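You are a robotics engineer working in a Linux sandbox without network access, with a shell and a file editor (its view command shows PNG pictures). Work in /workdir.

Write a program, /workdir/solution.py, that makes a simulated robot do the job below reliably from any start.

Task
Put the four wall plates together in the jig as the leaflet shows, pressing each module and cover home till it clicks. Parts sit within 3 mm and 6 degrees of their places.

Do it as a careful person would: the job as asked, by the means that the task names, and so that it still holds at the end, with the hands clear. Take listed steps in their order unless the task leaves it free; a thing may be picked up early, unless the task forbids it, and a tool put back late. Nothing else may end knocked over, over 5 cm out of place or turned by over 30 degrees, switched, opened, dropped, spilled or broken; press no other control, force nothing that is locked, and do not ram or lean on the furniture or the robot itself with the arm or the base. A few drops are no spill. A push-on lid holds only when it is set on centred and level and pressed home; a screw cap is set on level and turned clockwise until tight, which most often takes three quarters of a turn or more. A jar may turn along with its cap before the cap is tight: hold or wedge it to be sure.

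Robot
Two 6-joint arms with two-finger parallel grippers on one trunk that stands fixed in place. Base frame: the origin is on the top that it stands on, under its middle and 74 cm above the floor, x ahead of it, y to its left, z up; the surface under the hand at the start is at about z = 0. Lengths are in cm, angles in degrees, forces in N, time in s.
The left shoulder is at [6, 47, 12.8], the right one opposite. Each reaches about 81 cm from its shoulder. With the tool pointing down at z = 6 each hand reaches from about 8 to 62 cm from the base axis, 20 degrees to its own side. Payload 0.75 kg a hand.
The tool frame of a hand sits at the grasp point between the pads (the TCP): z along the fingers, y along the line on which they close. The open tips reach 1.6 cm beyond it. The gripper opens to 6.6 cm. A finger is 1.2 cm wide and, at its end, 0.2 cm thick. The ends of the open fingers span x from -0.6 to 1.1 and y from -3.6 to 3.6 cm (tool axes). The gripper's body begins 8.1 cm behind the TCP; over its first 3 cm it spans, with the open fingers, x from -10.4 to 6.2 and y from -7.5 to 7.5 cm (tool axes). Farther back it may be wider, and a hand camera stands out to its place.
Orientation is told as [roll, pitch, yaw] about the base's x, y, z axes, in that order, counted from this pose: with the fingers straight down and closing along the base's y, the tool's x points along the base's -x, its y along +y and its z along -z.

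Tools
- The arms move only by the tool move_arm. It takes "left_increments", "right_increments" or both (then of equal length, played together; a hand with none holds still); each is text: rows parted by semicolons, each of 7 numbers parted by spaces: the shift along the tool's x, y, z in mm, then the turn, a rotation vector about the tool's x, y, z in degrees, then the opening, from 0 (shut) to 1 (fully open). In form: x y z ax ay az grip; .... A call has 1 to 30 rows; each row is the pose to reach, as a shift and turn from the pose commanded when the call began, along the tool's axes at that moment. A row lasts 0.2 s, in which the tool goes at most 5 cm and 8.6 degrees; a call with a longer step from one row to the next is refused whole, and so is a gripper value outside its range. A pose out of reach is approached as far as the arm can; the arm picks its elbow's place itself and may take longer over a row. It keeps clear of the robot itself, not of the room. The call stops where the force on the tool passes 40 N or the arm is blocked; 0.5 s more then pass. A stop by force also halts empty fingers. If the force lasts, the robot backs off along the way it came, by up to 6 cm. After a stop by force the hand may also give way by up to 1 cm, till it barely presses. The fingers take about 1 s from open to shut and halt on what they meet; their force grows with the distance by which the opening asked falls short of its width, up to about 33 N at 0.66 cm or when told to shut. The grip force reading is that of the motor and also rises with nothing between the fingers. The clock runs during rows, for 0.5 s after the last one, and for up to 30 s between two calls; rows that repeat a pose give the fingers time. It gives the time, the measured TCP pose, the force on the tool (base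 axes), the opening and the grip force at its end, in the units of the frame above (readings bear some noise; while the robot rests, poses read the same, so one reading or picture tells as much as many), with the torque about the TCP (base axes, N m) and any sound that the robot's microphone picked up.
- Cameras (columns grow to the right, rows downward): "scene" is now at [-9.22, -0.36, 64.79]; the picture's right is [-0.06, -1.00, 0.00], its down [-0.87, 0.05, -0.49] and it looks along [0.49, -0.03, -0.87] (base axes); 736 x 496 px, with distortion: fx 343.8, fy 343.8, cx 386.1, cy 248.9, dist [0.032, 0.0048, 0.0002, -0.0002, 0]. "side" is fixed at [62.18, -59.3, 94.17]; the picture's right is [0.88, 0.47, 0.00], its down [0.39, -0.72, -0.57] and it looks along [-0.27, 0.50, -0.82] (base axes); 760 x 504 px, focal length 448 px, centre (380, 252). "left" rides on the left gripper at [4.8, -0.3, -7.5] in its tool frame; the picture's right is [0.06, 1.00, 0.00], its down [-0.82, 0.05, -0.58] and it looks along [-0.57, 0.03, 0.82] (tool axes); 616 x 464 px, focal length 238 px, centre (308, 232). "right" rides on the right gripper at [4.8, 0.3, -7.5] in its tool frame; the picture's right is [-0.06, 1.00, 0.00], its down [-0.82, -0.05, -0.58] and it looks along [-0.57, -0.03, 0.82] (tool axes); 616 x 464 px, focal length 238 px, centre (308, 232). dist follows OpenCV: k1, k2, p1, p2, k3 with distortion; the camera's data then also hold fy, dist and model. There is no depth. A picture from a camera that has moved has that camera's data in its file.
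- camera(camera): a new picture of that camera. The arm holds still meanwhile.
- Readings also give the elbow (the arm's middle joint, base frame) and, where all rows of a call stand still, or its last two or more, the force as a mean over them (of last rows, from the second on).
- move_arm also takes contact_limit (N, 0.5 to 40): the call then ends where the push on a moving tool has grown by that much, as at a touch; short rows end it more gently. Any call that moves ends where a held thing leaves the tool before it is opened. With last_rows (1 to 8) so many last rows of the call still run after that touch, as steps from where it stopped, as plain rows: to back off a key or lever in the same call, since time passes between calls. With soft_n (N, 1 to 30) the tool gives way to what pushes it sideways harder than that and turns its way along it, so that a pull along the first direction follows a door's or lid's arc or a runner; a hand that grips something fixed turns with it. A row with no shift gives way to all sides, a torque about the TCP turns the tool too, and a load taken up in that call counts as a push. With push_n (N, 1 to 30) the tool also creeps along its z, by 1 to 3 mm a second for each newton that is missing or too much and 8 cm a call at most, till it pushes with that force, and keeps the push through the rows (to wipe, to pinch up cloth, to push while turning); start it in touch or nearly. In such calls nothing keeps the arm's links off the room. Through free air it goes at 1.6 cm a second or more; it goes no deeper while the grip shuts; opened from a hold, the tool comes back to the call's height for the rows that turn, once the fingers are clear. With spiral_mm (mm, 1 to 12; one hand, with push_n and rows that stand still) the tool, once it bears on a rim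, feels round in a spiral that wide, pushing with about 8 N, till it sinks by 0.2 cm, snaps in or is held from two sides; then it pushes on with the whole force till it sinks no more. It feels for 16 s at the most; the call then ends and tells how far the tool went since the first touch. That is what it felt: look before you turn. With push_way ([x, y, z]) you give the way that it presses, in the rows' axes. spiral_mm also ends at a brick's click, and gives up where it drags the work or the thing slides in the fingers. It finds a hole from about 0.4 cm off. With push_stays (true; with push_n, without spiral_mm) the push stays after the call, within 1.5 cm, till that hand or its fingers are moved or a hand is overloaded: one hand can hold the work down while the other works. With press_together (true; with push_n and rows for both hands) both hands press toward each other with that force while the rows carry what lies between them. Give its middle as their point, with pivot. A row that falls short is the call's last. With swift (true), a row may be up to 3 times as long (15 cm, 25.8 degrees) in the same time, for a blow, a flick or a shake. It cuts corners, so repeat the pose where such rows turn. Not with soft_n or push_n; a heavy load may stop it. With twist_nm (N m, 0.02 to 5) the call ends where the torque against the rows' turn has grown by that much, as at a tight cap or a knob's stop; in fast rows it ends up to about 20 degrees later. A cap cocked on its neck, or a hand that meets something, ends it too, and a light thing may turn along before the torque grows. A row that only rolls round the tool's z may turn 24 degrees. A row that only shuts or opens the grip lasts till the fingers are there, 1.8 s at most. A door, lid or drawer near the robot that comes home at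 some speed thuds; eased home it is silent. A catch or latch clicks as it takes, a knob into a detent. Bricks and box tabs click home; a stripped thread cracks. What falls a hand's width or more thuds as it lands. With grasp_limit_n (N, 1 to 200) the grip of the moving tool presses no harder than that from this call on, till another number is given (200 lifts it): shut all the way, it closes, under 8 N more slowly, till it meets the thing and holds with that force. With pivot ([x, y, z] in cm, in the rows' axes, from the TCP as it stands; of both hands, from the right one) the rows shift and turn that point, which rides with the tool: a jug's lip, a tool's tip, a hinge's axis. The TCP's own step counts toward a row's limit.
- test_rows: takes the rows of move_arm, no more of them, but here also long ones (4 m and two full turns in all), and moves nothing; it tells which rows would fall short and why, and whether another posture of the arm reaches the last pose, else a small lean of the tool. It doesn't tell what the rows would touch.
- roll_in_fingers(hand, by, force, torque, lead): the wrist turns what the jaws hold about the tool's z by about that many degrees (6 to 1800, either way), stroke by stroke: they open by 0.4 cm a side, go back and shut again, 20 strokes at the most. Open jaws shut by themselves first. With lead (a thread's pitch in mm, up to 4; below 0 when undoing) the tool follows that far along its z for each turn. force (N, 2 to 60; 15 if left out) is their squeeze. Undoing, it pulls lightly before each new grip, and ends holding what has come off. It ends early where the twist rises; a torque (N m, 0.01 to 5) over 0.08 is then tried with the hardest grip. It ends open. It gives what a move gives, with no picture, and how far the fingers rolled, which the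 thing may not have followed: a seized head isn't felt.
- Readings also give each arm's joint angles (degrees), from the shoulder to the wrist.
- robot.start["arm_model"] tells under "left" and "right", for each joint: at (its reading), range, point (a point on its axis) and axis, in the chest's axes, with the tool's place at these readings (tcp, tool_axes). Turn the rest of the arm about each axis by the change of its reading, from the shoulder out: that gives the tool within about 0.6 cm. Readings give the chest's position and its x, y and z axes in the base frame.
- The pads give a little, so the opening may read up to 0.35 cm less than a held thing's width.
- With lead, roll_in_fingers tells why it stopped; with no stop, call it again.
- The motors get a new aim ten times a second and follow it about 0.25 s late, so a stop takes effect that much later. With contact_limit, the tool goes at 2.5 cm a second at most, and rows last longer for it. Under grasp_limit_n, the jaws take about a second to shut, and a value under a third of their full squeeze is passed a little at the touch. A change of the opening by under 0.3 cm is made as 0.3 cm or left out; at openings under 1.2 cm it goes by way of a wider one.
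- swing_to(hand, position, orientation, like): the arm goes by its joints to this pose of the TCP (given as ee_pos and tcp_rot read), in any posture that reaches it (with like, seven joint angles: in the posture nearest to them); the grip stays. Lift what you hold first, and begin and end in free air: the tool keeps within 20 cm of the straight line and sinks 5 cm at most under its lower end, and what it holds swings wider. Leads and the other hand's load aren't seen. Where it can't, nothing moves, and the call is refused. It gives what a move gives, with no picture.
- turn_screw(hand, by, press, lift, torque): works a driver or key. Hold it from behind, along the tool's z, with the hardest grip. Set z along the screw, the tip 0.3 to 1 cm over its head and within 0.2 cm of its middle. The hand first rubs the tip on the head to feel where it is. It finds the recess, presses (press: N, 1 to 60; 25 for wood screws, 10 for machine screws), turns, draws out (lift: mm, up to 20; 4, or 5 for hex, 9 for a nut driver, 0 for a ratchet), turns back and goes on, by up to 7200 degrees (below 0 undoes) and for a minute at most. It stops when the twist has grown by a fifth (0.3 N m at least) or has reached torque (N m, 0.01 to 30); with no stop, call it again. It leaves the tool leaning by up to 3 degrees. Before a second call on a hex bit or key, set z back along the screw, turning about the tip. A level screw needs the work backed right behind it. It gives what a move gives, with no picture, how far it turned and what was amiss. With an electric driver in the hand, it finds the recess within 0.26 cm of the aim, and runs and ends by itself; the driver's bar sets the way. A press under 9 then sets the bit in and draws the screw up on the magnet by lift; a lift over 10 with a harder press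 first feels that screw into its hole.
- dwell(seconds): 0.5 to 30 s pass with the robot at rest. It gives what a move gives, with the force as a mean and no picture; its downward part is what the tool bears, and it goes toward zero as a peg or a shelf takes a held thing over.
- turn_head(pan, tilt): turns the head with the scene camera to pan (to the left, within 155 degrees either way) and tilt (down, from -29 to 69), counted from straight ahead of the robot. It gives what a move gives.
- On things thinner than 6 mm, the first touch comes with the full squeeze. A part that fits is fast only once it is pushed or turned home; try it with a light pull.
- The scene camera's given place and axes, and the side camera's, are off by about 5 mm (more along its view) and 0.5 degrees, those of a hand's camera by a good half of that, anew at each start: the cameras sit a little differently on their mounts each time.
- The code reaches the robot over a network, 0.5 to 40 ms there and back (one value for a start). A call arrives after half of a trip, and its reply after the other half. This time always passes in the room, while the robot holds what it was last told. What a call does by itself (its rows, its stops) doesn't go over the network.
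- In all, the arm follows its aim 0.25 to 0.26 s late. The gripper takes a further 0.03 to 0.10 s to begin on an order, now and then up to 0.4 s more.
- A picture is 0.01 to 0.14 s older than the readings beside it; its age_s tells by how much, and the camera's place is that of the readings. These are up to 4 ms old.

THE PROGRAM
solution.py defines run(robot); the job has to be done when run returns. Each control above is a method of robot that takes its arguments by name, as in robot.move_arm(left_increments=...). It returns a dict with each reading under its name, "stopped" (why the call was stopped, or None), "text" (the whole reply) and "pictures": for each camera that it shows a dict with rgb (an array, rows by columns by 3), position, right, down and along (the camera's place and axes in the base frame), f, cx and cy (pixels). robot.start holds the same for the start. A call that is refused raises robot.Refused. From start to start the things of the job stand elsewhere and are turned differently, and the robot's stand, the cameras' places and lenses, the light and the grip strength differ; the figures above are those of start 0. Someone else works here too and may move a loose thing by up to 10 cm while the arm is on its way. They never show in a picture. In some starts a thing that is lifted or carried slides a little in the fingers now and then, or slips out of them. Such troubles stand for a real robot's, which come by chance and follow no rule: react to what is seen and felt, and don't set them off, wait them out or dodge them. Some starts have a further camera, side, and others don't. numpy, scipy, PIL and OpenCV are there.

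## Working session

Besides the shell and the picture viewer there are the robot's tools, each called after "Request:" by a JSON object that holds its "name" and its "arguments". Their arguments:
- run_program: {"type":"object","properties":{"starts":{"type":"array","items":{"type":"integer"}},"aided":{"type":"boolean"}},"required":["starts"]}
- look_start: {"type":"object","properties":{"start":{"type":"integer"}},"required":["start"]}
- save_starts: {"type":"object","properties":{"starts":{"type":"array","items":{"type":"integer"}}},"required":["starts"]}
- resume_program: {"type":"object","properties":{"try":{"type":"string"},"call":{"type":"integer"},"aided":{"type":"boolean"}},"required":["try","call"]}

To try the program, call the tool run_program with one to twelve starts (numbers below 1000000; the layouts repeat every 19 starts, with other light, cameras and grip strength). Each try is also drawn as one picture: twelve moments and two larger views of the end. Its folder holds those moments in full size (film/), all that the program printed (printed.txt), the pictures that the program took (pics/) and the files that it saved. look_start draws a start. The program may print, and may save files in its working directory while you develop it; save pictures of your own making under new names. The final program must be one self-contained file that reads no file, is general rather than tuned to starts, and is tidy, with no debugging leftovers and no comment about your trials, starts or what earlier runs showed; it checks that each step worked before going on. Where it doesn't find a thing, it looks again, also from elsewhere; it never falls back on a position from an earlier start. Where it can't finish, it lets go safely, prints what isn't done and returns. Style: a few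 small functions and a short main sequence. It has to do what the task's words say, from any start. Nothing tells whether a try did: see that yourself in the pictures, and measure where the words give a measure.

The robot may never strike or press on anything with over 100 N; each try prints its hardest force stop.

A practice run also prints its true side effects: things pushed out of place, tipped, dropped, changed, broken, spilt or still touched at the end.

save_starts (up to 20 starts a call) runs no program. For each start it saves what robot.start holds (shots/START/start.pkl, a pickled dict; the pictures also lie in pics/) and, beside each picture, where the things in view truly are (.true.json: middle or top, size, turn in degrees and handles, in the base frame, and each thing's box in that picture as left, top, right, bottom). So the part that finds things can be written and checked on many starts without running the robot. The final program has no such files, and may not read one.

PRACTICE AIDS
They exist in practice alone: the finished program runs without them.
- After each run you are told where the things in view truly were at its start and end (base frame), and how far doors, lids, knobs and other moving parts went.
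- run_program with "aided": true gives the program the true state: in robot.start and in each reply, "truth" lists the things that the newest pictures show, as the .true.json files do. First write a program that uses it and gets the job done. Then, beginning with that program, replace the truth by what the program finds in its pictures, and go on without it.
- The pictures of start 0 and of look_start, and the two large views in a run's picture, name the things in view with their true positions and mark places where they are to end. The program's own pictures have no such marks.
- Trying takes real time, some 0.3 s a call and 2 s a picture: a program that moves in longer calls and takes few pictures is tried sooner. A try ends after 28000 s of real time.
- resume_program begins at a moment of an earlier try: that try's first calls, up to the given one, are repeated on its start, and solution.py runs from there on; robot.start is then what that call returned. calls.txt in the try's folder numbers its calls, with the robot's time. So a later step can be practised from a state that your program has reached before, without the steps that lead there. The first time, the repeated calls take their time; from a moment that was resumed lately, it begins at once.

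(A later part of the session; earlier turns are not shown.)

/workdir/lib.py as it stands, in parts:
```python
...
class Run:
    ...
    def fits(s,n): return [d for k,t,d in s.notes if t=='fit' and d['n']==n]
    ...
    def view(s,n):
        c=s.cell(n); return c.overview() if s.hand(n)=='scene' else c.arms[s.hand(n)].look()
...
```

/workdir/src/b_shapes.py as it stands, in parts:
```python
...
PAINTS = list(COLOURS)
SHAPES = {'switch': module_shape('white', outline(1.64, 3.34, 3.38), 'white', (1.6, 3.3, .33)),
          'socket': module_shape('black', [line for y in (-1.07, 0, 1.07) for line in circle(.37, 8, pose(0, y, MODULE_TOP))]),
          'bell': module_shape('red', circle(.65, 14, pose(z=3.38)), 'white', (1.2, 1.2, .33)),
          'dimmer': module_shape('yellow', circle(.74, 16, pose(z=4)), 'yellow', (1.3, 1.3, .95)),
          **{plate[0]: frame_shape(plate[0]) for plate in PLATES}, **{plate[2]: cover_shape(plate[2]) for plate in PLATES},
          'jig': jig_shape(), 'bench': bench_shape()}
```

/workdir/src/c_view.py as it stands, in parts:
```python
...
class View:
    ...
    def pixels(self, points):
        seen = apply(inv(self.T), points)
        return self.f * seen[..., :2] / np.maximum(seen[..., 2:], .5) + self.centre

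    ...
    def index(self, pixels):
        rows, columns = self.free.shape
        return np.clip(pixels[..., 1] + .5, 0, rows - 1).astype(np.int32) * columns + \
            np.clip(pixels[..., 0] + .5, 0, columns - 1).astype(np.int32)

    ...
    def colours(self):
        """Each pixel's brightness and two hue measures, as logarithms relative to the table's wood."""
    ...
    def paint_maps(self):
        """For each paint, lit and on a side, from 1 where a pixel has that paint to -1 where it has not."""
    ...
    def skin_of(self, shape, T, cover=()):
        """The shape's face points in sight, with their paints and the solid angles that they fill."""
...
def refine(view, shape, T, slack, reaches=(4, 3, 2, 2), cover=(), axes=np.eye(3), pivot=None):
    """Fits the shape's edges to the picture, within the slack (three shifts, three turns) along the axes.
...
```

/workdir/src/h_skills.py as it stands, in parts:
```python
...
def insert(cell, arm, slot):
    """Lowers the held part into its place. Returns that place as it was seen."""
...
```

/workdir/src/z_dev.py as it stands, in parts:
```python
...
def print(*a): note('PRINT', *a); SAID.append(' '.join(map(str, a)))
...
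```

```bash
cd /workdir && cat src/e_find.py src/z_dev.py; cat lib.py show.py ins.sh mk.sh sub.py resume.py
```

```text
# ---------------------------------------------------------------- finding the parts

# The ways in which each kind can rest, the usual ones first.
RESTS = {'module': [pose(), pose(ry=85), pose(ry=180), pose(rx=84)],
         'frame': [pose(), pose(ry=180), pose(rx=75)], 'cover': [pose(), pose(ry=180), pose(rx=90)]}
USUAL = {'module': 2, 'frame': 1, 'cover': 1}
LEANS = [pose()] + [pose(rz=way) @ pose(rx=angle) @ pose(rz=-way) for angle in (12, 25) for way in range(0, 360, 45)]
WANTED = [name for plate in PLATES for name in (plate[0], *plate[1], plate[2])]


class Part:
    def __init__(self, name, T, grade=0.):
        self.name, self.shape, self.T, self.grade = name, SHAPES[name], T, grade
        self.surveyed = False

    @property
    def middle(self):
        return apply(self.T, self.shape.middle)

    @property
    def bottom(self):
        return apply(self.T, self.shape.corners)[:, 2].min()

    @property
    def top(self):
        return apply(self.T, self.shape.corners)[:, 2].max()


def resting(shape, rest, x, y, z, yaw):
    """The pose with the shape's middle over (x, y) and its lowest corner at z."""
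    turn = pose(rz=yaw) @ rest
    middle = apply(turn, shape.middle)
    return pose(x - middle[0], y - middle[1], z - apply(turn, shape.corners)[:, 2].min()) @ turn


def all_poses(view, shape, pixel, levels, rests, step=15):
    """The shape's resting poses that put its middle at this pixel."""
    poses = []
    for level, rest in product(levels, rests):
        height = apply(resting(shape, rest, 0, 0, level, 0), shape.middle)[2]
        x, y, _ = view.ground(pixel, height)
        poses += [resting(shape, rest, x, y, level, yaw) for yaw in range(0, 180 if abs(rest[2, 2]) > .9 else 360, step)]
    return poses


def levels_under(view, pixel, jig, kind):
    """Heights on which a thing seen at this pixel may rest."""
    x, y, _ = apply(inv(jig), view.ground(pixel, 3))
    if abs(x) < 7 and abs(y) < 17:
        return [JIG_TOP, JIG_TOP + .8, JIG_TOP + 1.8]
    return [0, 1.2] if kind != 'module' and -8 < x < 26 and -50 < y < -19 else [0]


def peaks(view, paints, size, count, region):
    """Pixels round which these paints gather most, over a patch of this size."""
    rows = [2 * PAINTS.index(p) for p in paints]
    amount = np.maximum(view.paint_maps[rows].max(0), 0).reshape(view.free.shape) * region
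    radius = size * view.f / norm(view.T[:3, 3] - view.ground(view.centre, 0))
    amount, found = cv2.GaussianBlur(amount, (0, 0), radius / 2), []
    while len(found) < count and amount.max() > .06:
        found.append(np.array(np.unravel_index(amount.argmax(), amount.shape)[::-1], float))
        cv2.circle(amount, tuple(found[-1].astype(int)), int(1.1 * radius), 0, -1)
    return found


def fit_at(view, name, pixel, jig, rests, cover):
    """The best pose of a part round this pixel of a picture of the whole table."""
    shape = SHAPES[name]
    poses = all_poses(view, shape, pixel, levels_under(view, pixel, jig, shape.kind), rests, 15 if shape.kind == 'module' else 10)
    guesses = search(view, shape, poses, grid(1.8, .25) if shape.kind == 'module' else grid(4.5, .3), 3, 1, cover)
    tilt = 5 if shape.kind == 'cover' else .5
    return Part(name, *best_fit(view, shape, guesses, (.3, .3, .02, tilt, tilt, 6), (2, 2, 2), cover))


def settle(part, view, terrain):
    """Slides a part that was seen from afar along its line of sight until it rests on what is under it."""
    ray = view.T[:3, 3] - part.middle
    for rise in np.arange(-1.5, 3, .1):
        T = pose(*ray * rise / ray[2]) @ part.T
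        heights = terrain.above(apply(T, part.shape.skin)[:, None], 0)
        if apply(T, part.shape.skin)[:, 2].min() > -.05 and np.mean(heights < -.15) < .02:
            part.T = T
            return


def overlap(a, b):
    return np.mean(depth_in(apply(inv(b.T) @ a.T, a.shape.skin), b.shape.bounds[None]) > 0)


def find_parts(cell, view, names, thorough=False):
    """Looks over the whole picture for these parts, besides those that are known already."""
    rows, columns = view.free.shape
    spots = view.ground(np.stack(np.meshgrid(np.arange(columns), np.arange(rows)), -1), 1.5)
    region = (spots[..., 0] > 2) & (spots[..., 0] < cell.jig[0, 3] + 22.5) & (abs(spots[..., 1]) < 80) & \
        (np.hypot(spots[..., 0] - 6, abs(spots[..., 1]) - 47) > 9)
    cover, names, found = cell.fixtures(), list(names), []
    others = cell.loose + [part for part in cell.seated.values() if part.shape.kind != 'frame']
    for part in cell.known:
        view.explain(part.shape, part.T)

    def accept(candidates):
        for part in sorted(candidates, key=lambda p: cell.distrust(p) - p.grade):
            part.grade = best_fit(view, part.shape, [part.T], [.01] * 6, (2,), cover)[1] - cell.distrust(part)
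            if part.name in names and part.grade > .75 and all(overlap(part, p) < .25 for p in others + found):
                names.remove(part.name)
                found.append(part)
                view.explain(part.shape, part.T)
                if part.shape.kind == 'cover' or part.bottom > 2:
                    settle(part, view, Terrain(cell.jig, cell.seated.values()))

    def candidates(name, paints, size, count):
        kind = SHAPES[name].kind
        return [fit_at(view, name, pixel, cell.jig, RESTS[kind][:None if thorough else USUAL[kind]], cover)
                for pixel in peaks(view, paints, size, count, region)]

    for name in [n for n in names if SHAPES[n].kind != 'module']:
        accept(candidates(name, [name], 5, 5 if name in ('grey', 'white') else 1 + thorough))
    for name, paints in (('bell', ['red']), ('dimmer', ['yellow']), ('switch', ['white']), ('socket', ['black', 'body'])):
        if name in names:
            accept(candidates(name, paints, 2, names.count(name) + 4))
    return found


def mask_robot(view, tools):
    """Marks the pixels of the robot's feet, trunk and arms."""
    block = lambda *a: np.array(list(product(*np.array(box(*a)).T)))
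    bodies = [block(21, 21, 0, 6, 3.5, 47 * side) for side in (1, -1)] + [block(19, 13, 0, 6, -3)]
    for T in tools:
        bodies += [apply(T, block(5, 8, -8, 2)), apply(T, block(18, 15, -22, -8, -2))]
    view.free[view.silhouette(bodies, 1)] = 0


def mask_floor(view):
    """Marks the pixels beyond the table's wood."""
    wood = (norm(view.colours[..., 1:] - [.02, .04]) < .08) & (view.colours[..., 0] > -.8)
    count, labels, sizes, _ = cv2.connectedComponentsWithStats(cv2.erode(wood.astype(np.uint8), np.ones((5, 5))))
    table = cv2.convexHull(cv2.findNonZero((labels == 1 + sizes[1:, 4].argmax()).astype(np.uint8)))
    view.free &= cv2.dilate(cv2.fillConvexPoly(np.zeros_like(view.free), table, 1), np.ones((3, 3)))


def find_jig(view):
    bench = SHAPES['bench']
    guesses = search(view, bench, [pose(30, rz=yaw) for yaw in range(-12, 13, 2)], grid(15, .25), 3, 1)
    return best_fit(view, bench, guesses, (1, 1, .001, .01, .01, 3), (3, 2, 2))


def goal_of(jig, name, pocket, row=0):
    """Where a part belongs; pockets count from the left."""
    shift = {'frame': (0, 0, 0), 'module': slot_of(row), 'cover': (0, 0, 1.3)}[SHAPES[name].kind]
    return jig @ pose(0, (1.5 - pocket) * POCKET_PITCH, JIG_TOP - FLANGE) @ pose(*shift)


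def steps():
    """Name, pocket and row of each part in the leaflet's order: frames, modules row by row, covers."""
    return [(plate[0], i, 0) for i, plate in enumerate(PLATES)] + \
        [(plate[1][row], i, row) for row in range(3) for i, plate in enumerate(PLATES)] + \
        [(plate[2], i, 0) for i, plate in enumerate(PLATES)]


# ================================================================ DEV ONLY
import pickle, time, traceback, base64, zlib
np.set_printoptions(precision=2, suppress=True, linewidth=200)
LOG, NOTES, CHECK = [], [], {}
STATE = None
LIMIT = 99
class Rec:
    def __init__(s, robot): s.robot, s.start, s.Refused = robot, robot.start, robot.Refused
    def __getattr__(s, name):
        def call(**kw):
            try: r = getattr(s.robot, name)(**kw)
            except s.robot.Refused as e:
                LOG.append((name, kw, {'refused': str(e)})); note('REFUSED', name, str(e)[:200]); raise
            LOG.append((name, kw, slim(r)))
            if r.get('stopped'): note('STOPPED', name, r['stopped'])
            if name == 'camera': r['pictures'][kw['camera']]['n'] = len(LOG)
            for line in r['text'].split('\n'):
                if any(w in line.lower() for w in ('sound', 'click', 'thud', 'heard', 'short')) and name != 'test_rows': note('TEXT', line[:200])
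            return r
        return call
def slim(r):
    r = dict(r)
    if r.get('pictures'): r['pictures'] = {c: {k: v for k, v in P.items() if k != 'rgb'} for c, P in r['pictures'].items()}
    return r
def note(*a, **data):
    NOTES.append((len(LOG), ' '.join(str(x) for x in a), data))
def traced(name, describe=None, owner=None):
    space = globals() if owner is None else None
    f = globals()[name] if owner is None else getattr(owner, name)
    def g(*a, **k):
        t = time.process_time()
        try: r = f(*a, **k)
        except Setback as e: note('SETBACK in', name, e); raise
        if describe: describe(r, *a, **k)
        return r
    if owner is None: globals()[name] = g
    else: setattr(owner, name, g)
def state_of(cell):
    return dict(jig=cell.jig, loose=[(p.name, p.T) for p in cell.loose], seated={k: p.T for k, p in cell.seated.items()},
                arms={h: (a.offsets, a.mount, a.command, a.grip) for h, a in cell.arms.items()},
                reading={k: v for k, v in cell.reading.items() if k not in ('pictures', 'truth')})
def restore(cell, S):
    cell.jig = S['jig']; cell.loose = [Part(n, T) for n, T in S['loose']]; cell.seated = {k: Part(k[0], T) for k, T in S['seated'].items()}
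    for h, v in S['arms'].items(): a = cell.arms[h]; a.offsets, a.mount, a.command, a.grip = v
def _fit(r, view, shape, *a, **k):
    if 'n' in view.picture and (view.picture['f'] < 260 or 0):
        NOTES.append((len(LOG), 'fit', dict(n=view.picture['n'], cam=view.T, name=next((n for n, s in SHAPES.items() if s is shape), None) or SLOT[0], T=r[0], grade=r[1])))
traced('best_fit', _fit)
traced('choose_plan', lambda r, cell, part, *a: note('plan', part.name, part.middle, r[0].arm.hand, 'cost %.1f' % r[0].cost, 'w', r[0].hold.width, 'open %.1f' % r[0].opening, 'tilt %.0f' % np.degrees(np.arccos(min(1, -r[0].tool[2, 2]))), 'final' if r[1] is None else unpose(r[1]), r[2:]))
traced('look_at_held', lambda r, arm, *a: note('held', arm.held.name, 'top %.2f' % arm.held.top, 'grade %.2f' % arm.held.grade, 'w', arm.width, 'grasp', unpose(inv(final_grasp(arm.held.shape)) @ (arm.grasp if arm.grasp[0, 0] < 0 else HALF_TURN @ arm.grasp))))
traced('find_seat', lambda r, cell, view, slot, *a: note('seat', slot, gap(goal_of(cell.jig, *slot), r)))
traced('slide', lambda r, arm, T, *a, **k: note('  slide', arm.hand, 'to', apply(T, TIP), 'miss', arm.miss(T), 'F', arm.cell.reading[arm.hand + '_wrist_force'], target=T, tool=arm.tool), Arm)
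traced('follow', lambda r, arm, P, push=0: push and note('  push', push, 'miss', arm.miss(P[-1]), 'F', arm.cell.reading[arm.hand + '_wrist_force']), Arm)
traced('travel', lambda r, arm, T, *a, **k: note('  travel', arm.hand, 'to', apply(T, TIP), 'miss', arm.miss(T)), Arm)
traced('swing', lambda r, arm, T, *a, **k: note('  swing', arm.hand, 'to', apply(T, TIP), 'miss', arm.miss(T)), Arm)
traced('set_width', lambda r, arm, w, **k: note('  width', '%.1f' % w, '->', arm.width), Arm)
traced('survey', lambda r, cell, *a, **k: note('survey', len(cell.loose), 'loose', len(cell.seated), 'seated', 't', cell.reading['t'], state=state_of(cell)), Cell)
traced('calibrate', lambda r, cell, s: note('calibrated', len(s), unpose(cell.jig), *[a.offsets for a in cell.arms.values()]), Cell)
for _n in ('take', 'set_down', 'insert', 'press', 'look_closely', 'approach', 'free_hand'): traced(_n, lambda r, *a, _n=_n, **k: note('done', _n, r if isinstance(r, bool) else ''))
SAID, SLOT = [], []
traced('hunt', lambda r, view, part, leans, *a: note('hunt', len(leans), unpose(r[0]), 'grade %.2f' % r[1]))
def print(*a): note('PRINT', *a); SAID.append(' '.join(map(str, a)))
_fill = fill
class Enough(Exception): pass
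def fill(cell, slot):
    CHECK[len(LOG)] = state_of(cell); note('=====', slot); SLOT[:] = [(slot[1], 3 if SHAPES[slot[0]].kind == 'cover' else slot[2])]
    if len(cell.seated) >= LIMIT: raise Enough()
    try: return _fill(cell, slot)
    finally: dump(cell)
def dump(cell):
    pickle.dump((slim(cell.robot.start), LOG), open('log.pkl', 'wb')); pickle.dump((NOTES, CHECK), open('notes.pkl', 'wb'))
    open('notes.txt', 'w').write(''.join(f'{n} {t}\n' for n, t, d in NOTES if t != 'fit'))
_run, _init = run, Cell.__init__
CELLS = []
def _new(cell, robot):
    _init(cell, robot); CELLS.append(cell)
    if STATE:
        S = pickle.loads(zlib.decompress(base64.b64decode(STATE))); cell.reading.update(S['reading']); restore(cell, S); cell.prepare = lambda: None
Cell.__init__ = _new
def run(robot):
    t = time.time(); rec = Rec(robot)
    if STATE: rec.start = {**pickle.loads(zlib.decompress(base64.b64decode(STATE)))['reading'], **robot.start}
    try: _run(rec)
    except Enough: pass
    except Exception: note('EXCEPTION', traceback.format_exc()); SAID.append(traceback.format_exc()[-150:])
    finally:
        dump(CELLS[0]); __import__('builtins').print(len(SAID), 'prints;', '; '.join(SAID)[-260:], '| seated', len(CELLS[0].seated), 'calls', len(LOG), 'sim %.0f' % CELLS[0].reading['t'], 'real %.0f' % (time.time() - t), 'cpu %.0f' % time.process_time())
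import glob,os,sys,pickle,time,json
for f in sorted(glob.glob('/workdir/src/[a-y]_*.py')): exec(compile(open(f).read(),f,'exec'))
np.set_printoptions(precision=2,suppress=True,linewidth=200)
def sheet(ims,cols,out='/workdir/tmp/a.png',scale=1):
    ims=[cv2.resize(np.ascontiguousarray(i),None,fx=scale,fy=scale,interpolation=cv2.INTER_CUBIC if scale>1 else cv2.INTER_AREA) for i in ims]
    h=max(i.shape[0] for i in ims); w=max(i.shape[1] for i in ims)
    S=np.zeros((h*((len(ims)+cols-1)//cols),w*cols,3),np.uint8)
    for k,i in enumerate(ims): S[k//cols*h:k//cols*h+i.shape[0],k%cols*w:k%cols*w+i.shape[1]]=i
    cv2.imwrite(out,S[:,:,::-1])
def load(d):
    S,log=pickle.load(open(d+'/log.pkl','rb')); last=dict(S); out=[]
    files=sorted(f for f in glob.glob(d+'/pics/*.png') if not os.path.basename(f).startswith('000')); k=0
    for n,kw,r in log:
        if n=='camera':
            P=r['pictures'][kw['camera']]; P['rgb']=cv2.imread(files[k])[:,:,::-1].copy(); k+=1
            out.append(dict(cam=kw['camera'],pic=P,read=dict(last),truth=r.get('truth'),about=r.get('about')))
        else: last.update(r)
    return S,log,out
def camT(P):
    u,_,v=np.linalg.svd(np.array([P['right'],P['down'],P['along']]).T); return frame(P['position'],u@v)
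def draw(v,things,scale=2,crop=None,flip=False,text=None):
    im=cv2.resize((255*(v.rgb/255.)**.8).astype(np.uint8),None,fx=scale,fy=scale,interpolation=cv2.INTER_CUBIC)
    for t in things:
        sh,T=t[:2]; col=t[2] if len(t)>2 else (255,0,0)
        for u in v.edges_of(sh,T)[1]:
            if abs(u).max()<3000: cv2.circle(im,tuple(np.round(((u+.5)*scale-.5)*4).astype(int)),3,col,-1,cv2.LINE_AA,2)
    if crop is not None:
        c=np.maximum(np.array(crop)*scale,0).astype(int); im=im[c[1]:c[3],c[0]:c[2]]
    im=np.ascontiguousarray(im[::-1,::-1] if flip else im)
    if text: cv2.putText(im,text,(3,14),0,.45,(0,0,255),1,cv2.LINE_AA)
    return im
def truename(t):
    w=t['name'].split(); return w[1] if w[1] in('switch','bell','dimmer','socket') else w[0]
def truepose(t):
    n=truename(t); sh=SHAPES[n]; c=t['centre']
    if sh.kind=='module': R=pose(rz=t['yaw']-90)@pose(ry=85 if t['tilt']>45 else 0)
    else: R=pose(rz=t['yaw']+90)
    return pose(*c)@R@pose(*-sh.middle)
def rd(h,r): return frame(r[h+'_ee_pos'],Rotation.from_euler('xyz',r[h+'_tcp_rot'],degrees=True).as_matrix())@DOWN
def q6(h,q7):
    q=np.delete(np.array(q7,float),2); return q*[-1,1,1,-1,1,-1] if h=='left' else q
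class Run:
    def __init__(s,d):
        s.d=d if '/' in d else glob.glob(f'/workdir/runs/{d.split("_")[0]}_*{d.split("_")[1]}')[0]
        s.start,s.log=pickle.load(open(s.d+'/log.pkl','rb')); s.notes,s.check=pickle.load(open(s.d+'/notes.pkl','rb'))
        files=sorted((f for f in glob.glob(s.d+'/pics/*.png') if not os.path.basename(f).startswith('000')),key=lambda f:int(os.path.basename(f).split('_')[0]))
        ns=[i+1 for i,(n,k,r) in enumerate(s.log) if n=='camera']; s.files=dict(zip(ns,files[len(files)-len(ns):]))
    def pic(s,n):
        _,kw,r=s.log[n-1]; P=dict(r['pictures'][kw['camera']]); P['rgb']=cv2.imread(s.files[n])[:,:,::-1].copy(); return P
    def hand(s,n): return s.log[n-1][1]['camera']
    def reading(s,n):
        R=dict(s.start)
        for _,_,r in s.log[:n]: R.update(r)
        return R
    def fits(s,n): return [d for k,t,d in s.notes if t=='fit' and d['n']==n]
    def cell(s,n):
        S=[x for k,x in sorted(list(s.check.items())+[(k,d['state']) for k,t,d in s.notes if 'state' in d],key=lambda a:a[0]) if k<=n]
        S=S[-1] if S else list(s.check.values())[0]
        class R: start=s.reading(n)
        c=Cell(R); c.jig=S['jig']; c.loose=[Part(m,T) for m,T in S['loose']]; c.seated={k:Part(k[0],T) for k,T in S['seated'].items()}
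        for h,v in S['arms'].items(): a=c.arms[h]; a.offsets,a.mount,a.command,a.grip=v
        c.picture=lambda cam:s.pic(n); return c
    def view(s,n):
        c=s.cell(n); return c.overview() if s.hand(n)=='scene' else c.arms[s.hand(n)].look()
    def show(s,ns,cols=3,crop=(158,100,458,400),scale=1.5,out='/workdir/tmp/a.png',fits=True):
        ims=[]
        for n in [max(k for k in s.files if k<=n) for n in ns]:
            v=s.view(n); F=s.fits(n) if fits else []; cs=[(255,0,0),(0,0,255),(0,160,0),(255,0,255)]
            ims.append(draw(v,[(SHAPES[f['name']] if f['name'] in SHAPES else plate_shape(*f['name']),f['T'],cs[min(i,3)]) for i,f in enumerate(F)],scale,crop,s.hand(n)!='scene',f'{n} '+' '.join('%s %.2f'%(f['name'],f['grade']) for f in F[:3])))
        sheet(ims,cols,out)
class Replay:
    Refused=KeyError
    def __init__(s,R): s.R=R; s.k=0; s.start=R.start
    def __getattr__(s,name):
        def call(**kw):
            n,k,r=s.R.log[s.k]; s.k+=1; assert n==name,(n,name)
            if n=='camera': r=dict(r,pictures={k['camera']:s.R.pic(s.k)})
            return r
        return call
def recal(R,fresh=False):
    """Redoes the calibration with the present code, and puts it into the run's states."""
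    f=R.d+'/recal.pkl'
    if fresh or not os.path.exists(f):
        c=Cell(Replay(R)); c.prepare(); pickle.dump((c.jig,{h:(a.offsets,a.mount) for h,a in c.arms.items()}),open(f,'wb'))
    jig,A=pickle.load(open(f,'rb'))
    for S in list(R.check.values())+[d['state'] for k,t,d in R.notes if 'state' in d]:
        S['jig']=jig; S['arms']={h:(*A[h],*v[2:]) for h,v in S['arms'].items()}
        S['seated']={k:goal_of(jig,*k) for k in S['seated']}
    return R
import sys; sys.path.insert(0,'/workdir')
from lib import *
R=Run(sys.argv[1]); ns=[int(a) for a in sys.argv[2].split(',')]; kw=eval('dict(%s)'%(sys.argv[3] if len(sys.argv)>3 else '')); R.show(ns,**kw)
#!/bin/bash
# prints the notes of a run between two calls
awk -v a=$2 -v b=$3 '$1>=a && $1<=b' runs/${1%_*}_*${1#*_}/notes.txt | sed 's/  */ /g; s/\[ /[/g' | cut -c1-170
#!/bin/bash
# mk.sh [extra python lines]  : dev build ;  mk.sh final : final build
cd /workdir
if [ "$1" = final ]; then cat src/[a-y]_*.py > solution.py; else cat src/[a-z]_*.py > solution.py; for l in "$@"; do echo "$l" >> solution.py; done; fi
python3 -m py_compile solution.py && wc -l solution.py
def sub(f,a,b):
    f='/workdir/src/'+next(x for x in __import__('os').listdir('/workdir/src') if x.startswith(f+'_')); s=open(f).read(); assert s.count(a)==1,(f,a,s.count(a)); open(f,'w').write(s.replace(a,b))
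def between(f,a,b,new):
    f='/workdir/src/'+next(x for x in __import__('os').listdir('/workdir/src') if x.startswith(f+'_')); s=open(f).read(); i=s.index(a); j=s.index(b,i+1) if b else len(s); open(f,'w').write(s[:i]+new+s[j:])
# resume.py RUN CALL [lines]: builds solution.py with the state of that checkpoint
import sys,pickle,base64,zlib,glob,subprocess
d=glob.glob('/workdir/runs/%s_*%s'%tuple(sys.argv[1].split('_')))[0]; notes,check=pickle.load(open(d+'/notes.pkl','rb'))
if len(sys.argv)<3: print([(n,t[6:]) for n,t,_ in notes if t.startswith('=====')]); sys.exit()
S=check[int(sys.argv[2])]
subprocess.run(['./mk.sh','STATE=%r'%base64.b64encode(zlib.compress(pickle.dumps(S)))]+sys.argv[3:])
```

```bash
cd /workdir && ./ins.sh 010_1914 535 570; python3 show.py 010_1914 552,558,560,562 "cols=2,crop=(158,100,458,400),scale=2"
```

```text
535 plan switch [45.21 -10.81 1.14] right cost 0.2 w 4.18 open 5.4 tilt 10 [43. -24.13 0. -0. -0. -90. ] ()
535 done approach 
536 slide right to [45.5 -9.98 3.12] miss [-0.03 0.2 0.27] F [-3.8, -4.1, 0.8]
537 slide right to [45.5 -9.98 3.12] miss [-0.13 -0.07 0.18] F [2.0, 1.6, 0.4]
538 slide right to [45.5 -9.98 3.12] miss [0.02 0.12 -0.04] F [16.4, 15.6, 0.0]
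539 slide right to [45.5 -9.98 0.9 ] miss [-0.03 -0.02 0.32] F [2.8, 1.6, 2.5]
540 width 0.0 -> 4.1
541 slide right to [45.49 -9.97 3.97] miss [0.03 -0.05 0.06] F [0.5, 1.7, -5.2]
542 held switch top 5.74 grade 1.67 w 4.1 grasp [1.1 -0.01 0.57 -0.27 -74.91 0.19]
542 done take 
544 travel right to [43. -25.03 5.01] miss [0.08 0.12 -0.16]
545 held switch top 6.36 grade 1.79 w 4.1 grasp [1.09 -0.02 0.57 -0.4 -75.23 0.34]
546 slide right to [43. -25.03 2.51] miss [0.15 0.19 -0.04] F [-1.1, -2.0, 4.1]
547 slide right to [43. -25.03 2.51] miss [0.18 0.14 -0.04] F [7.6, 7.3, -3.6]
548 width 5.4 -> 5.4
549 slide right to [42.82 -25.15 6.05] miss [0.11 0.08 -0.17] F [-0.6, -0.7, -5.1]
549 done set_down 
550 plan switch [43. -24.13 1.69] right cost 0.0 w 4.18 open 5.4 tilt 0 final ()
551 travel right to [43. -24.13 5.88] miss [-0. -0.04 -0.03]
552 done look_closely 
553 plan switch [42.77 -23.7 1.69] right cost -1.0 w 4.18 open 5.4 tilt 0 final ()
553 done approach 
554 slide right to [42.77 -23.7 4.18] miss [-0.01 0.06 -0.02] F [1.5, 0.4, 3.3]
555 slide right to [42.77 -23.7 2.27] miss [-0.01 0.01 0.11] F [1.5, 0.9, 2.8]
556 width 0.0 -> 4.1
557 slide right to [42.61 -23.79 5.45] miss [-0.02 0.01 -0. ] F [0.4, 0.0, -4.9]
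558 held switch top 6.85 grade 1.55 w 4.1 grasp [-0.04 -0. 0.29 0.18 -0.13 -0.06]
558 done take 
559 travel right to [29.86 -10.89 7.18] miss [-0.08 0.04 0.17]
560 held switch top 8.52 grade 0.91 w 4.1 grasp [-0.03 -0.02 0.37 0.18 -1.32 -0.03]
560 seat ('switch', 2, 1) [0.08 -0.13 -0.03 0. 0.01 -0.09]
561 slide right to [29.96 -11.04 5.41] miss [-0.03 0.02 0.12] F [1.5, 0.2, 3.4]
562 SETBACK in look_at_held the switch is not seen in the fingers
562 SETBACK in insert the switch is not seen in the fingers
562 PRINT Trying again: the switch is not seen in the fingers.
562 done free_hand 
563 slide right to [29.99 -11.06 8.29] miss [-0.02 -0.02 -0.01] F [0.4, -0.2, -4.8]
563 EXCEPTION Traceback (most recent call last):
```

View /workdir/tmp/a.png

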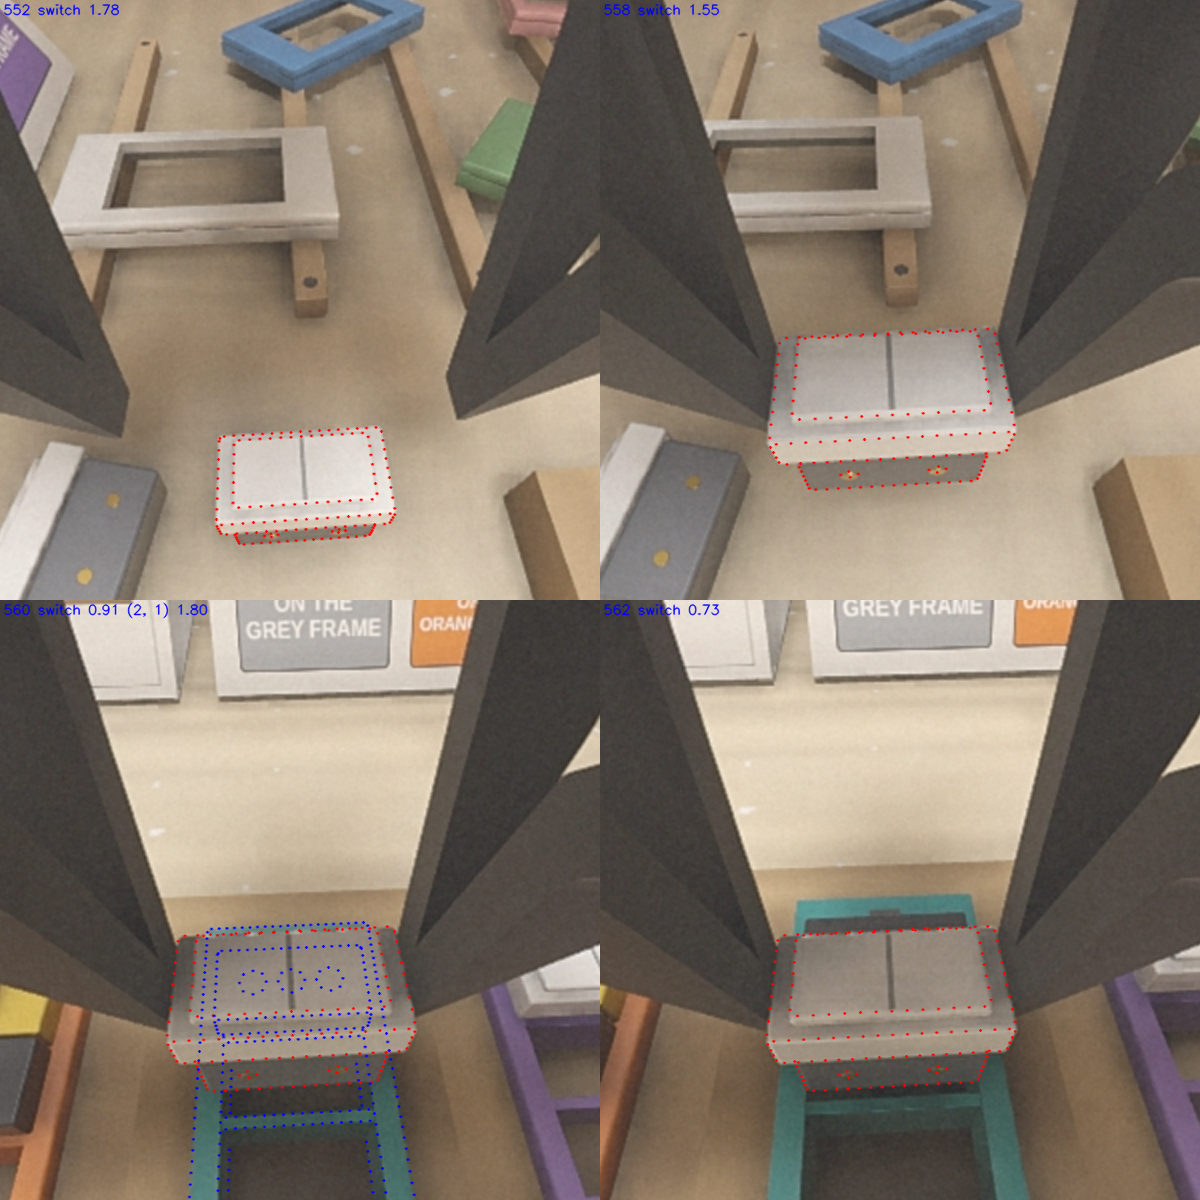

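```bash
cd /workdir && cat > /tmp/g1.py <<'E'
import sys; sys.path.insert(0,'/workdir')
from lib import *
import re, collections
G=collections.defaultdict(list)
for d in sorted(glob.glob('/workdir/runs/010_*')):
    for l in open(d+'/notes.txt'):
        m=re.match(r'(\d+) held (\w+) top (\S+) grade (\S+)',l)
        if m: G[m[2]].append((float(m[4]),d[-4:],int(m[1])))
for k,v in G.items():
    v.sort(); print(k,len(v),'median',v[len(v)//2][0],v[:6])
R=Run('010_1914')
for n in (552,558,560,562):
    v=R.view(n); f=R.fits(n)[0]; sh=SHAPES['switch']
    pts,paint,area=v.skin_of(sh,f['T']); idx=v.index(v.pixels(pts)); C=v.colours.reshape(-1,3)[idx]
    for p in set(paint): print(n,PAINTS[p//2],p%2,np.median(C[paint==p],0),'match %.2f'%np.mean(v.paint_maps[p,idx[paint==p]]), 'share %.2f'%(area[paint==p].sum()/area.sum()))
    print('edges',refine(v,sh,f['T'],[.01]*6,(2,))[1])
E
python3 /tmp/g1.py; ./ins.sh 010_1901 505 570
```

```text
grey 54 median 1.86 [(1.35, '1906', 53), (1.57, '1913', 78), (1.63, '1913', 76), (1.76, '1907', 55), (1.78, '1907', 58), (1.8, '1907', 76)]
orange 48 median 1.63 [(1.42, '1909', 78), (1.45, '1906', 96), (1.45, '1906', 101), (1.45, '1909', 80), (1.45, '1913', 97), (1.45, '1918', 77)]
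teal 68 median 1.81 [(1.64, '1918', 115), (1.66, '1906', 141), (1.66, '1918', 120), (1.67, '1906', 138), (1.67, '1909', 99), (1.68, '1913', 119)]
purple 72 median 1.76 [(1.46, '1901', 175), (1.49, '1918', 155), (1.49, '1918', 160), (1.55, '1911', 162), (1.57, '1911', 157), (1.58, '1901', 171)]
switch 364 median 1.62 [(0.88, '1914', 218), (0.91, '1907', 645), (0.91, '1914', 560), (0.92, '1907', 540), (0.98, '1901', 506), (1.02, '1901', 501)]
dimmer 140 median 1.48 [(0.98, '1918', 606), (1.01, '1907', 696), (1.06, '1909', 585), (1.07, '1913', 652), (1.1, '1909', 583), (1.11, '1912', 681)]
socket 292 median 1.61 [(1.05, '1907', 478), (1.27, '1912', 739), (1.29, '1901', 743), (1.29, '1913', 697), (1.3, '1909', 627), (1.3, '1913', 442)]
bell 78 median 1.52 [(1.29, '1913', 384), (1.32, '1906', 433), (1.34, '1909', 366), (1.34, '1913', 381), (1.36, '1909', 364), (1.37, '1906', 430)]
white 66 median 1.71 [(0.81, '1907', 801), (1.2, '1916', 802), (1.25, '1918', 732), (1.3, '1913', 771), (1.35, '1912', 827), (1.36, '1907', 804)]
green 52 median 1.69 [(1.46, '1912', 879), (1.58, '1911', 853), (1.6, '1909', 731), (1.6, '1912', 875), (1.6, '1916', 847), (1.61, '1909', 728)]
blue 44 median 1.7 [(1.64, '1901', 897), (1.64, '1913', 870), (1.65, '1907', 893), (1.66, '1911', 885), (1.66, '1913', 868), (1.67, '1901', 899)]
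pink 48 median 1.62 [(1.35, '1918', 841), (1.4, '1918', 843), (1.43, '1918', 846), (1.46, '1911', 942), (1.47, '1911', 918), (1.5, '1907', 920)]
552 white 0 [ 0.31 -0.07 -0.12] match 1.00 share 0.81
552 white 1 [ 0.16 -0.03 -0.05] match 0.60 share 0.11
552 body 1 [-0.4   0.01 -0.02] match -0.25 share 0.08
edges 0.9302431097490368
558 white 0 [ 0.05 -0.06 -0.1 ] match 0.80 share 0.71
558 white 1 [ 0.19 -0.03 -0.05] match 0.72 share 0.17
558 body 1 [-0.4  -0.01 -0.05] match 0.54 share 0.12
edges 0.7898950448000613
560 white 0 [-0.23 -0.01 -0.04] match 0.16 share 0.70
560 white 1 [ 0.02 -0.    0.01] match -0.71 share 0.18
560 body 1 [-0.65 -0.04 -0.05] match 0.80 share 0.12
edges 0.8533706627488364
562 white 0 [-0.18 -0.   -0.02] match -0.15 share 0.70
562 white 1 [ 0.01 -0.    0.01] match -0.74 share 0.18
562 body 1 [-0.76 -0.07 -0.07] match 0.90 share 0.12
edges 0.8898802624052419
505 slide right to [30.19 -10.57 3.3 ] miss [-0.07 -0.02 -0.66] F [-0.3, -1.2, 10.6]
506 held switch top 5.18 grade 0.98 w 4.08 grasp [0.09 0. 0.09 -0.1 -1.38 0.1 ]
506 done insert 
507 width 5.4 -> 5.38
508 slide right to [30.25 -10.58 6.47] miss [0.11 -0.13 -0.15] F [-0.7, 0.7, -4.5]
509 width 2.6 -> 2.57
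510 slide right to [30.25 -10.58 5.47] miss [0.07 -0. -0.01] F [-0.6, 1.3, 2.7]
511 push 8 miss [0. 0.08 -0.58] F [0.2, 0.8, 16.3]
512 TEXT heard: snap
512 push 22 miss [0.04 0.1 -0.06] F [2.2, 3.3, 20.0]
512 done press 
513 slide right to [30.25 -10.58 7.34] miss [-0.21 -0.07 -0.22] F [0.8, -0.1, -3.8]
513 ===== ('socket', 3, 1)
514 travel right to [25.65 -48. 30.4 ] miss [0.15 -0.13 -0.11]
515 survey 9 loose 11 seated t 748.4
516 plan socket [38.84 -47.19 1.04] right cost 4.5 w 4.18 open 5.4 tilt 0 [34.26 -14.7 2.4 0. 0. 90. ] ()
517 travel right to [39.83 -47.52 4.76] miss [-0.05 0.1 -0.09]
518 done look_closely 
519 plan socket [38.89 -47.05 1.13] right cost 7.8 w 4.18 open 5.4 tilt 20 [43. -26.2 0. -0. -0. -90. ] ()
519 done approach 
520 slide right to [39.87 -47.39 3.13] miss [0.02 -0.13 -0.13] F [-8.2, 1.3, 0.4]
521 slide right to [39.87 -47.39 0.91] miss [0.69 -0.18 -1.02] F [-5.7, -0.1, 25.7]
522 slide right to [39.87 -47.39 0.91] miss [0.71 -0.17 -0.97] F [-22.1, 1.1, 22.0]
523 slide right to [39.87 -47.39 0.91] miss [0.73 -0.13 -0.95] F [-21.8, 1.7, 22.4]
523 SETBACK in take the fingers did not get round the socket
523 PRINT Trying again: the fingers did not get round the socket.
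523 done free_hand 
524 width 6.3 -> 6.19
525 slide right to [39.02 -47.67 5.89] miss [-0.03 -0.02 -0.1 ] F [1.4, 0.6, -4.5]
525 done free_hand 
526 travel right to [25.65 -48. 30.4 ] miss [0.05 0.13 0.01]
527 survey 9 loose 11 seated t 771.5
528 plan socket [38.89 -47.05 1.13] right cost 10.0 w 4.18 open 5.4 tilt 30 [43. -21.2 0. -0. -0. -90. ] ()
530 travel right to [39.87 -47.39 4.83] miss [0.11 -0.09 -0.04]
531 hunt 1 [37.16 -46.54 1.15 12.59 84.79 -13.03] grade 1.21
531 hunt 17 [37.16 -46.54 1.15 12.59 84.79 -13.03] grade 1.21
531 done look_closely 
532 plan socket [38.58 -46.97 1.23] right cost -0.1 w 4.18 open 5.4 tilt 20 [42.24 -17.38 0.91 44.17 76.51 -48.21] ()
533 travel right to [39.58 -47.26 4.94] miss [0.07 0.13 0.01]
534 hunt 1 [38.71 -48.81 4.24 16.6 107.67 128.93] grade 1.69
534 hunt 17 [37.06 -46.55 1.44 20.48 89.58 -5.54] grade 1.81
534 done look_closely 
535 plan socket [38.53 -46.98 1.39] right cost 1.4 w 4.18 open 4.8 tilt 22 [42.24 -17.38 0.91 44.17 76.51 -48.21] ()
537 travel right to [39.55 -47.23 5.29] miss [0.02 -0.09 -0.06]
538 hunt 1 [37.2 -46.65 1.15 12.61 84.17 -13.12] grade 1.73
538 hunt 17 [37.2 -46.65 1.14 12.63 84.17 -13.01] grade 1.74
538 done look_closely 
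539 plan socket [38.66 -47.08 1.28] right cost 2.3 w 4.18 open 5.4 tilt 20 [43. -26.2 0. -0. -0. -90. ] ()
540 travel right to [39.66 -47.38 5.02] miss [0.08 -0.02 -0.04]
540 done approach 
541 slide right to [39.66 -47.38 3.32] miss [0.13 0.09 0.06] F [1.3, -1.0, 2.7]
542 slide right to [39.66 -47.38 3.32] miss [0.03 0.02 -0.03] F [-8.0, 0.2, 0.9]
543 slide right to [39.66 -47.38 1.08] miss [0.56 -0.08 -0.68] F [-4.6, -0.4, 18.0]
544 slide right to [39.66 -47.38 1.08] miss [0.59 -0.07 -0.65] F [-16.4, -0.3, 15.0]
545 slide right to [39.66 -47.38 1.08] miss [0.59 -0.09 -0.64] F [-18.4, -0.4, 15.3]
545 SETBACK in take the fingers did not get round the socket
545 PRINT Trying again: the fingers did not get round the socket.
545 done free_hand 
546 width 6.4 -> 6.24
547 slide right to [38.96 -47.71 5.74] miss [0.02 -0.02 -0.15] F [0.2, 0.3, -4.1]
547 done free_hand 
548 travel right to [25.65 -48. 30.4 ] miss [0.15 0.1 -0.05]
549 survey 9 loose 11 seated t 874.1
550 plan socket [38.66 -47.08 1.28] right cost 5.1 w 4.18 open 4.8 tilt 30 [42.24 -17.38 0.91 44.17 76.51 -48.21] ()
551 travel right to [39.66 -47.38 5.02] miss [0.03 -0.05 -0.06]
552 hunt 1 [36.96 -46.82 1.06 7.71 83.37 -8.64] grade 1.70
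552 hunt 17 [36.96 -46.82 1.06 7.71 83.37 -8.64] grade 1.70
552 done look_closely 
553 plan socket [38.44 -47.1 1.24] right cost 0.7 w 4.18 open 5.4 tilt 30 [42.24 -17.38 0.91 44.17 76.51 -48.21] ()
553 done approach 
554 slide right to [39.46 -47.29 3.29] miss [0.06 -0.04 0.02] F [0.5, 1.3, 3.5]
555 slide right to [39.46 -47.29 1.05] miss [0.02 -0.12 0.03] F [0.6, 1.6, 4.3]
556 width 0.0 -> 4.08
557 slide right to [39.42 -47.26 4.52] miss [-0.02 0.01 -0.16] F [0.1, -0.2, -6.6]
558 held socket top 6.08 grade 1.76 w 4.08 grasp [-0.95 -0.01 1.8 -153.42 0.31 -93.77]
558 done take 
560 travel right to [43.5 -19.55 3.34] miss [-0.05 0.06 -0.13]
561 held socket top 4.90 grade 1.73 w 4.08 grasp [-0.94 -0.01 1.8 -153.68 0.51 -93.07]
562 slide right to [43.5 -19.55 0.84] miss [-0.03 0.13 -0.12] F [0.3, 0.5, 5.0]
563 width 5.4 -> 5.38
564 slide right to [43.53 -19.64 4.32] miss [0. -0.01 -0.09] F [0.8, -0.2, -4.4]
564 done set_down 
565 plan socket [43. -18.7 1.04] right cost 0.6 w 4.18 open 5.4 tilt 30 [43. -21.2 0. -0. -0. -90. ] ()
566 travel right to [43.52 -19.6 4.76] miss [0.09 -0. 0.01]
567 done look_closely 
568 plan socket [43.12 -18.63 1.06] right cost -0.4 w 4.18 open 5.4 tilt 30 [43. -21.2 0. -0. -0. -90. ] ()
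568 done approach 
569 slide right to [43.63 -19.54 3.09] miss [0.16 0.04 0.01] F [0.7, 0.3, 3.7]
570 slide right to [43.63 -19.54 3.09] miss [0.18 -0.04 0. ] F [-6.1, -2.4, 0.5]
```

```bash
cd /workdir && ./ins.sh 010_1907 296 345
```

```text
296 held socket top 5.82 grade 1.70 w 4.08 grasp [1.22 0.01 0.89 -0.06 -78.81 0.05]
296 done take 
298 travel right to [30.42 -13.94 7.22] miss [0.07 0.1 0.2 ]
299 held socket top 8.19 grade 1.62 w 4.08 grasp [1.18 0. 0.88 -0.18 -78.8 -0.02]
300 slide right to [30.42 -13.94 4.72] miss [0.12 0.14 0.07] F [0.4, -0.8, 3.6]
301 slide right to [30.42 -13.94 4.72] miss [-0.01 0.06 -0.03] F [-0.7, -1.3, -6.0]
302 width 5.4 -> 5.38
303 slide right to [30.46 -13.96 8.31] miss [0.16 -0.04 -0.2 ] F [-0.8, -1.0, -6.5]
303 done set_down 
304 plan socket [30.43 -14.75 3.93] right cost 0.0 w 4.18 open 5.4 tilt 0 final ()
306 travel right to [30.43 -14.75 7.96] miss [-0.06 -0. 0. ]
307 done look_closely 
308 plan socket [30.62 -15.22 3.84] right cost -1.0 w 4.18 open 5.4 tilt 1 final ()
310 travel right to [30.61 -15.23 7.92] miss [0.05 0.18 -0.01]
311 hunt 1 [31.22 -15.8 2.53 -126.1 127.47 -1.6 ] grade 1.74
311 done look_closely 
311 SETBACK in choose_plan no hand can take the socket
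311 SETBACK in approach no hand can take the socket
311 PRINT Trying again: no hand can take the socket.
311 done free_hand 
312 width 7.6 -> 6.58
313 slide right to [30.57 -15.43 11.94] miss [0.06 0.04 -0.08] F [-0.9, -0.5, -5.6]
313 done free_hand 
315 travel right to [25.65 -48. 30.4 ] miss [0.11 0.07 0.08]
316 survey 14 loose 6 seated t 470.3
317 plan socket [30.71 -15.26 3.83] right cost 0.0 w 4.18 open 5.4 tilt 0 final ()
318 travel right to [30.71 -15.26 7.86] miss [-0.12 0.16 -0.04]
319 hunt 1 [30.58 -15.16 2.39 1.4 -1.59 90.28] grade 1.37
319 hunt 17 [30.53 -15.23 2.34 10.6 -9.44 89.76] grade 1.49
319 done look_closely 
320 plan socket [30.55 -15.56 3.83] right cost -1.0 w 4.18 open 5.4 tilt 13 final ()
320 done approach 
321 slide right to [30.56 -15.73 6.38] miss [0.04 0.07 -0.02] F [5.6, 7.9, -1.4]
322 slide right to [30.56 -15.73 4.56] miss [0.02 -0.01 -0.04] F [0.8, 1.0, 3.3]
323 width 0.0 -> 4.08
324 slide right to [30.53 -15.72 8.05] miss [0.03 0.08 -0. ] F [0.0, -0.2, -5.9]
325 held socket top 8.94 grade 1.66 w 4.08 grasp [0.91 0.01 0.05 -0.29 -13.69 0.13]
325 done take 
327 travel right to [32.21 -10.48 7.38] miss [-0.06 0.04 0.08]
328 held socket top 8.17 grade 1.73 w 4.08 grasp [0.93 0.02 0.03 -0.44 -14.18 0.21]
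328 seat ('socket', 2, 0) [-0.04 0.02 -0.03 -0.03 0.02 0. ]
329 slide right to [32.16 -10.45 5.73] miss [-0.18 -0.03 0. ] F [1.7, 1.3, 4.0]
330 held socket top 6.59 grade 1.75 w 4.08 grasp [0.93 0.02 0.03 -0.56 -14.17 0.16]
330 seat ('socket', 2, 0) [-0.05 0.03 -0.03 -0.03 0.02 0.01]
331 slide right to [32.15 -10.44 5.73] miss [0.04 -0.12 -0.06] F [4.5, 9.6, -3.2]
332 slide right to [32.15 -10.44 5.73] miss [-0.13 0.01 -0.05] F [4.8, 8.2, -1.9]
333 slide right to [32.15 -10.44 5.73] miss [-0.02 -0. 0.06] F [5.0, 6.9, -0.6]
334 slide right to [32.15 -10.44 3.33] miss [-0.09 -0.04 -0.55] F [-0.7, -0.7, 11.3]
335 held socket top 4.76 grade 1.63 w 4.08 grasp [0.91 0.02 0.04 -0.54 -14.17 0.17]
335 done insert 
336 width 5.4 -> 5.38
337 slide right to [32.68 -10.48 6.12] miss [0.05 0.05 -0.01] F [-5.7, -8.5, -1.1]
338 width 2.6 -> 2.58
339 slide right to [32.68 -10.48 5.12] miss [0.05 -0.1 -0.11] F [-0.3, 1.7, 3.3]
340 slide right to [32.68 -10.48 5.12] miss [0.1 0.01 -0.04] F [5.4, 8.7, -1.3]
341 push 8 miss [0.03 0.06 -0.57] F [0.0, 0.7, 16.7]
342 TEXT heard: snap
342 push 22 miss [0.06 0.06 -0.05] F [1.0, -1.3, 18.8]
342 done press 
343 slide right to [32.68 -10.48 7.34] miss [-0.04 -0.07 -0.21] F [0.1, -1.0, -5.3]
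343 ===== ('switch', 3, 0)
344 travel right to [25.65 -48. 30.4 ] miss [0.04 -0.17 -0.19]
345 survey 13 loose 7 seated t 521.1
```

```bash
cd /workdir && python3 show.py 010_1901 518,531,534,538,552,558 "cols=3,crop=(130,120,490,440),scale=1.5,out='/workdir/tmp/a.png'"; python3 show.py 010_1907 299,307,311,319,325,801 "cols=3,crop=(130,120,490,440),scale=1.5,out='/workdir/tmp/b.png'"
```

```text
(no output)
```

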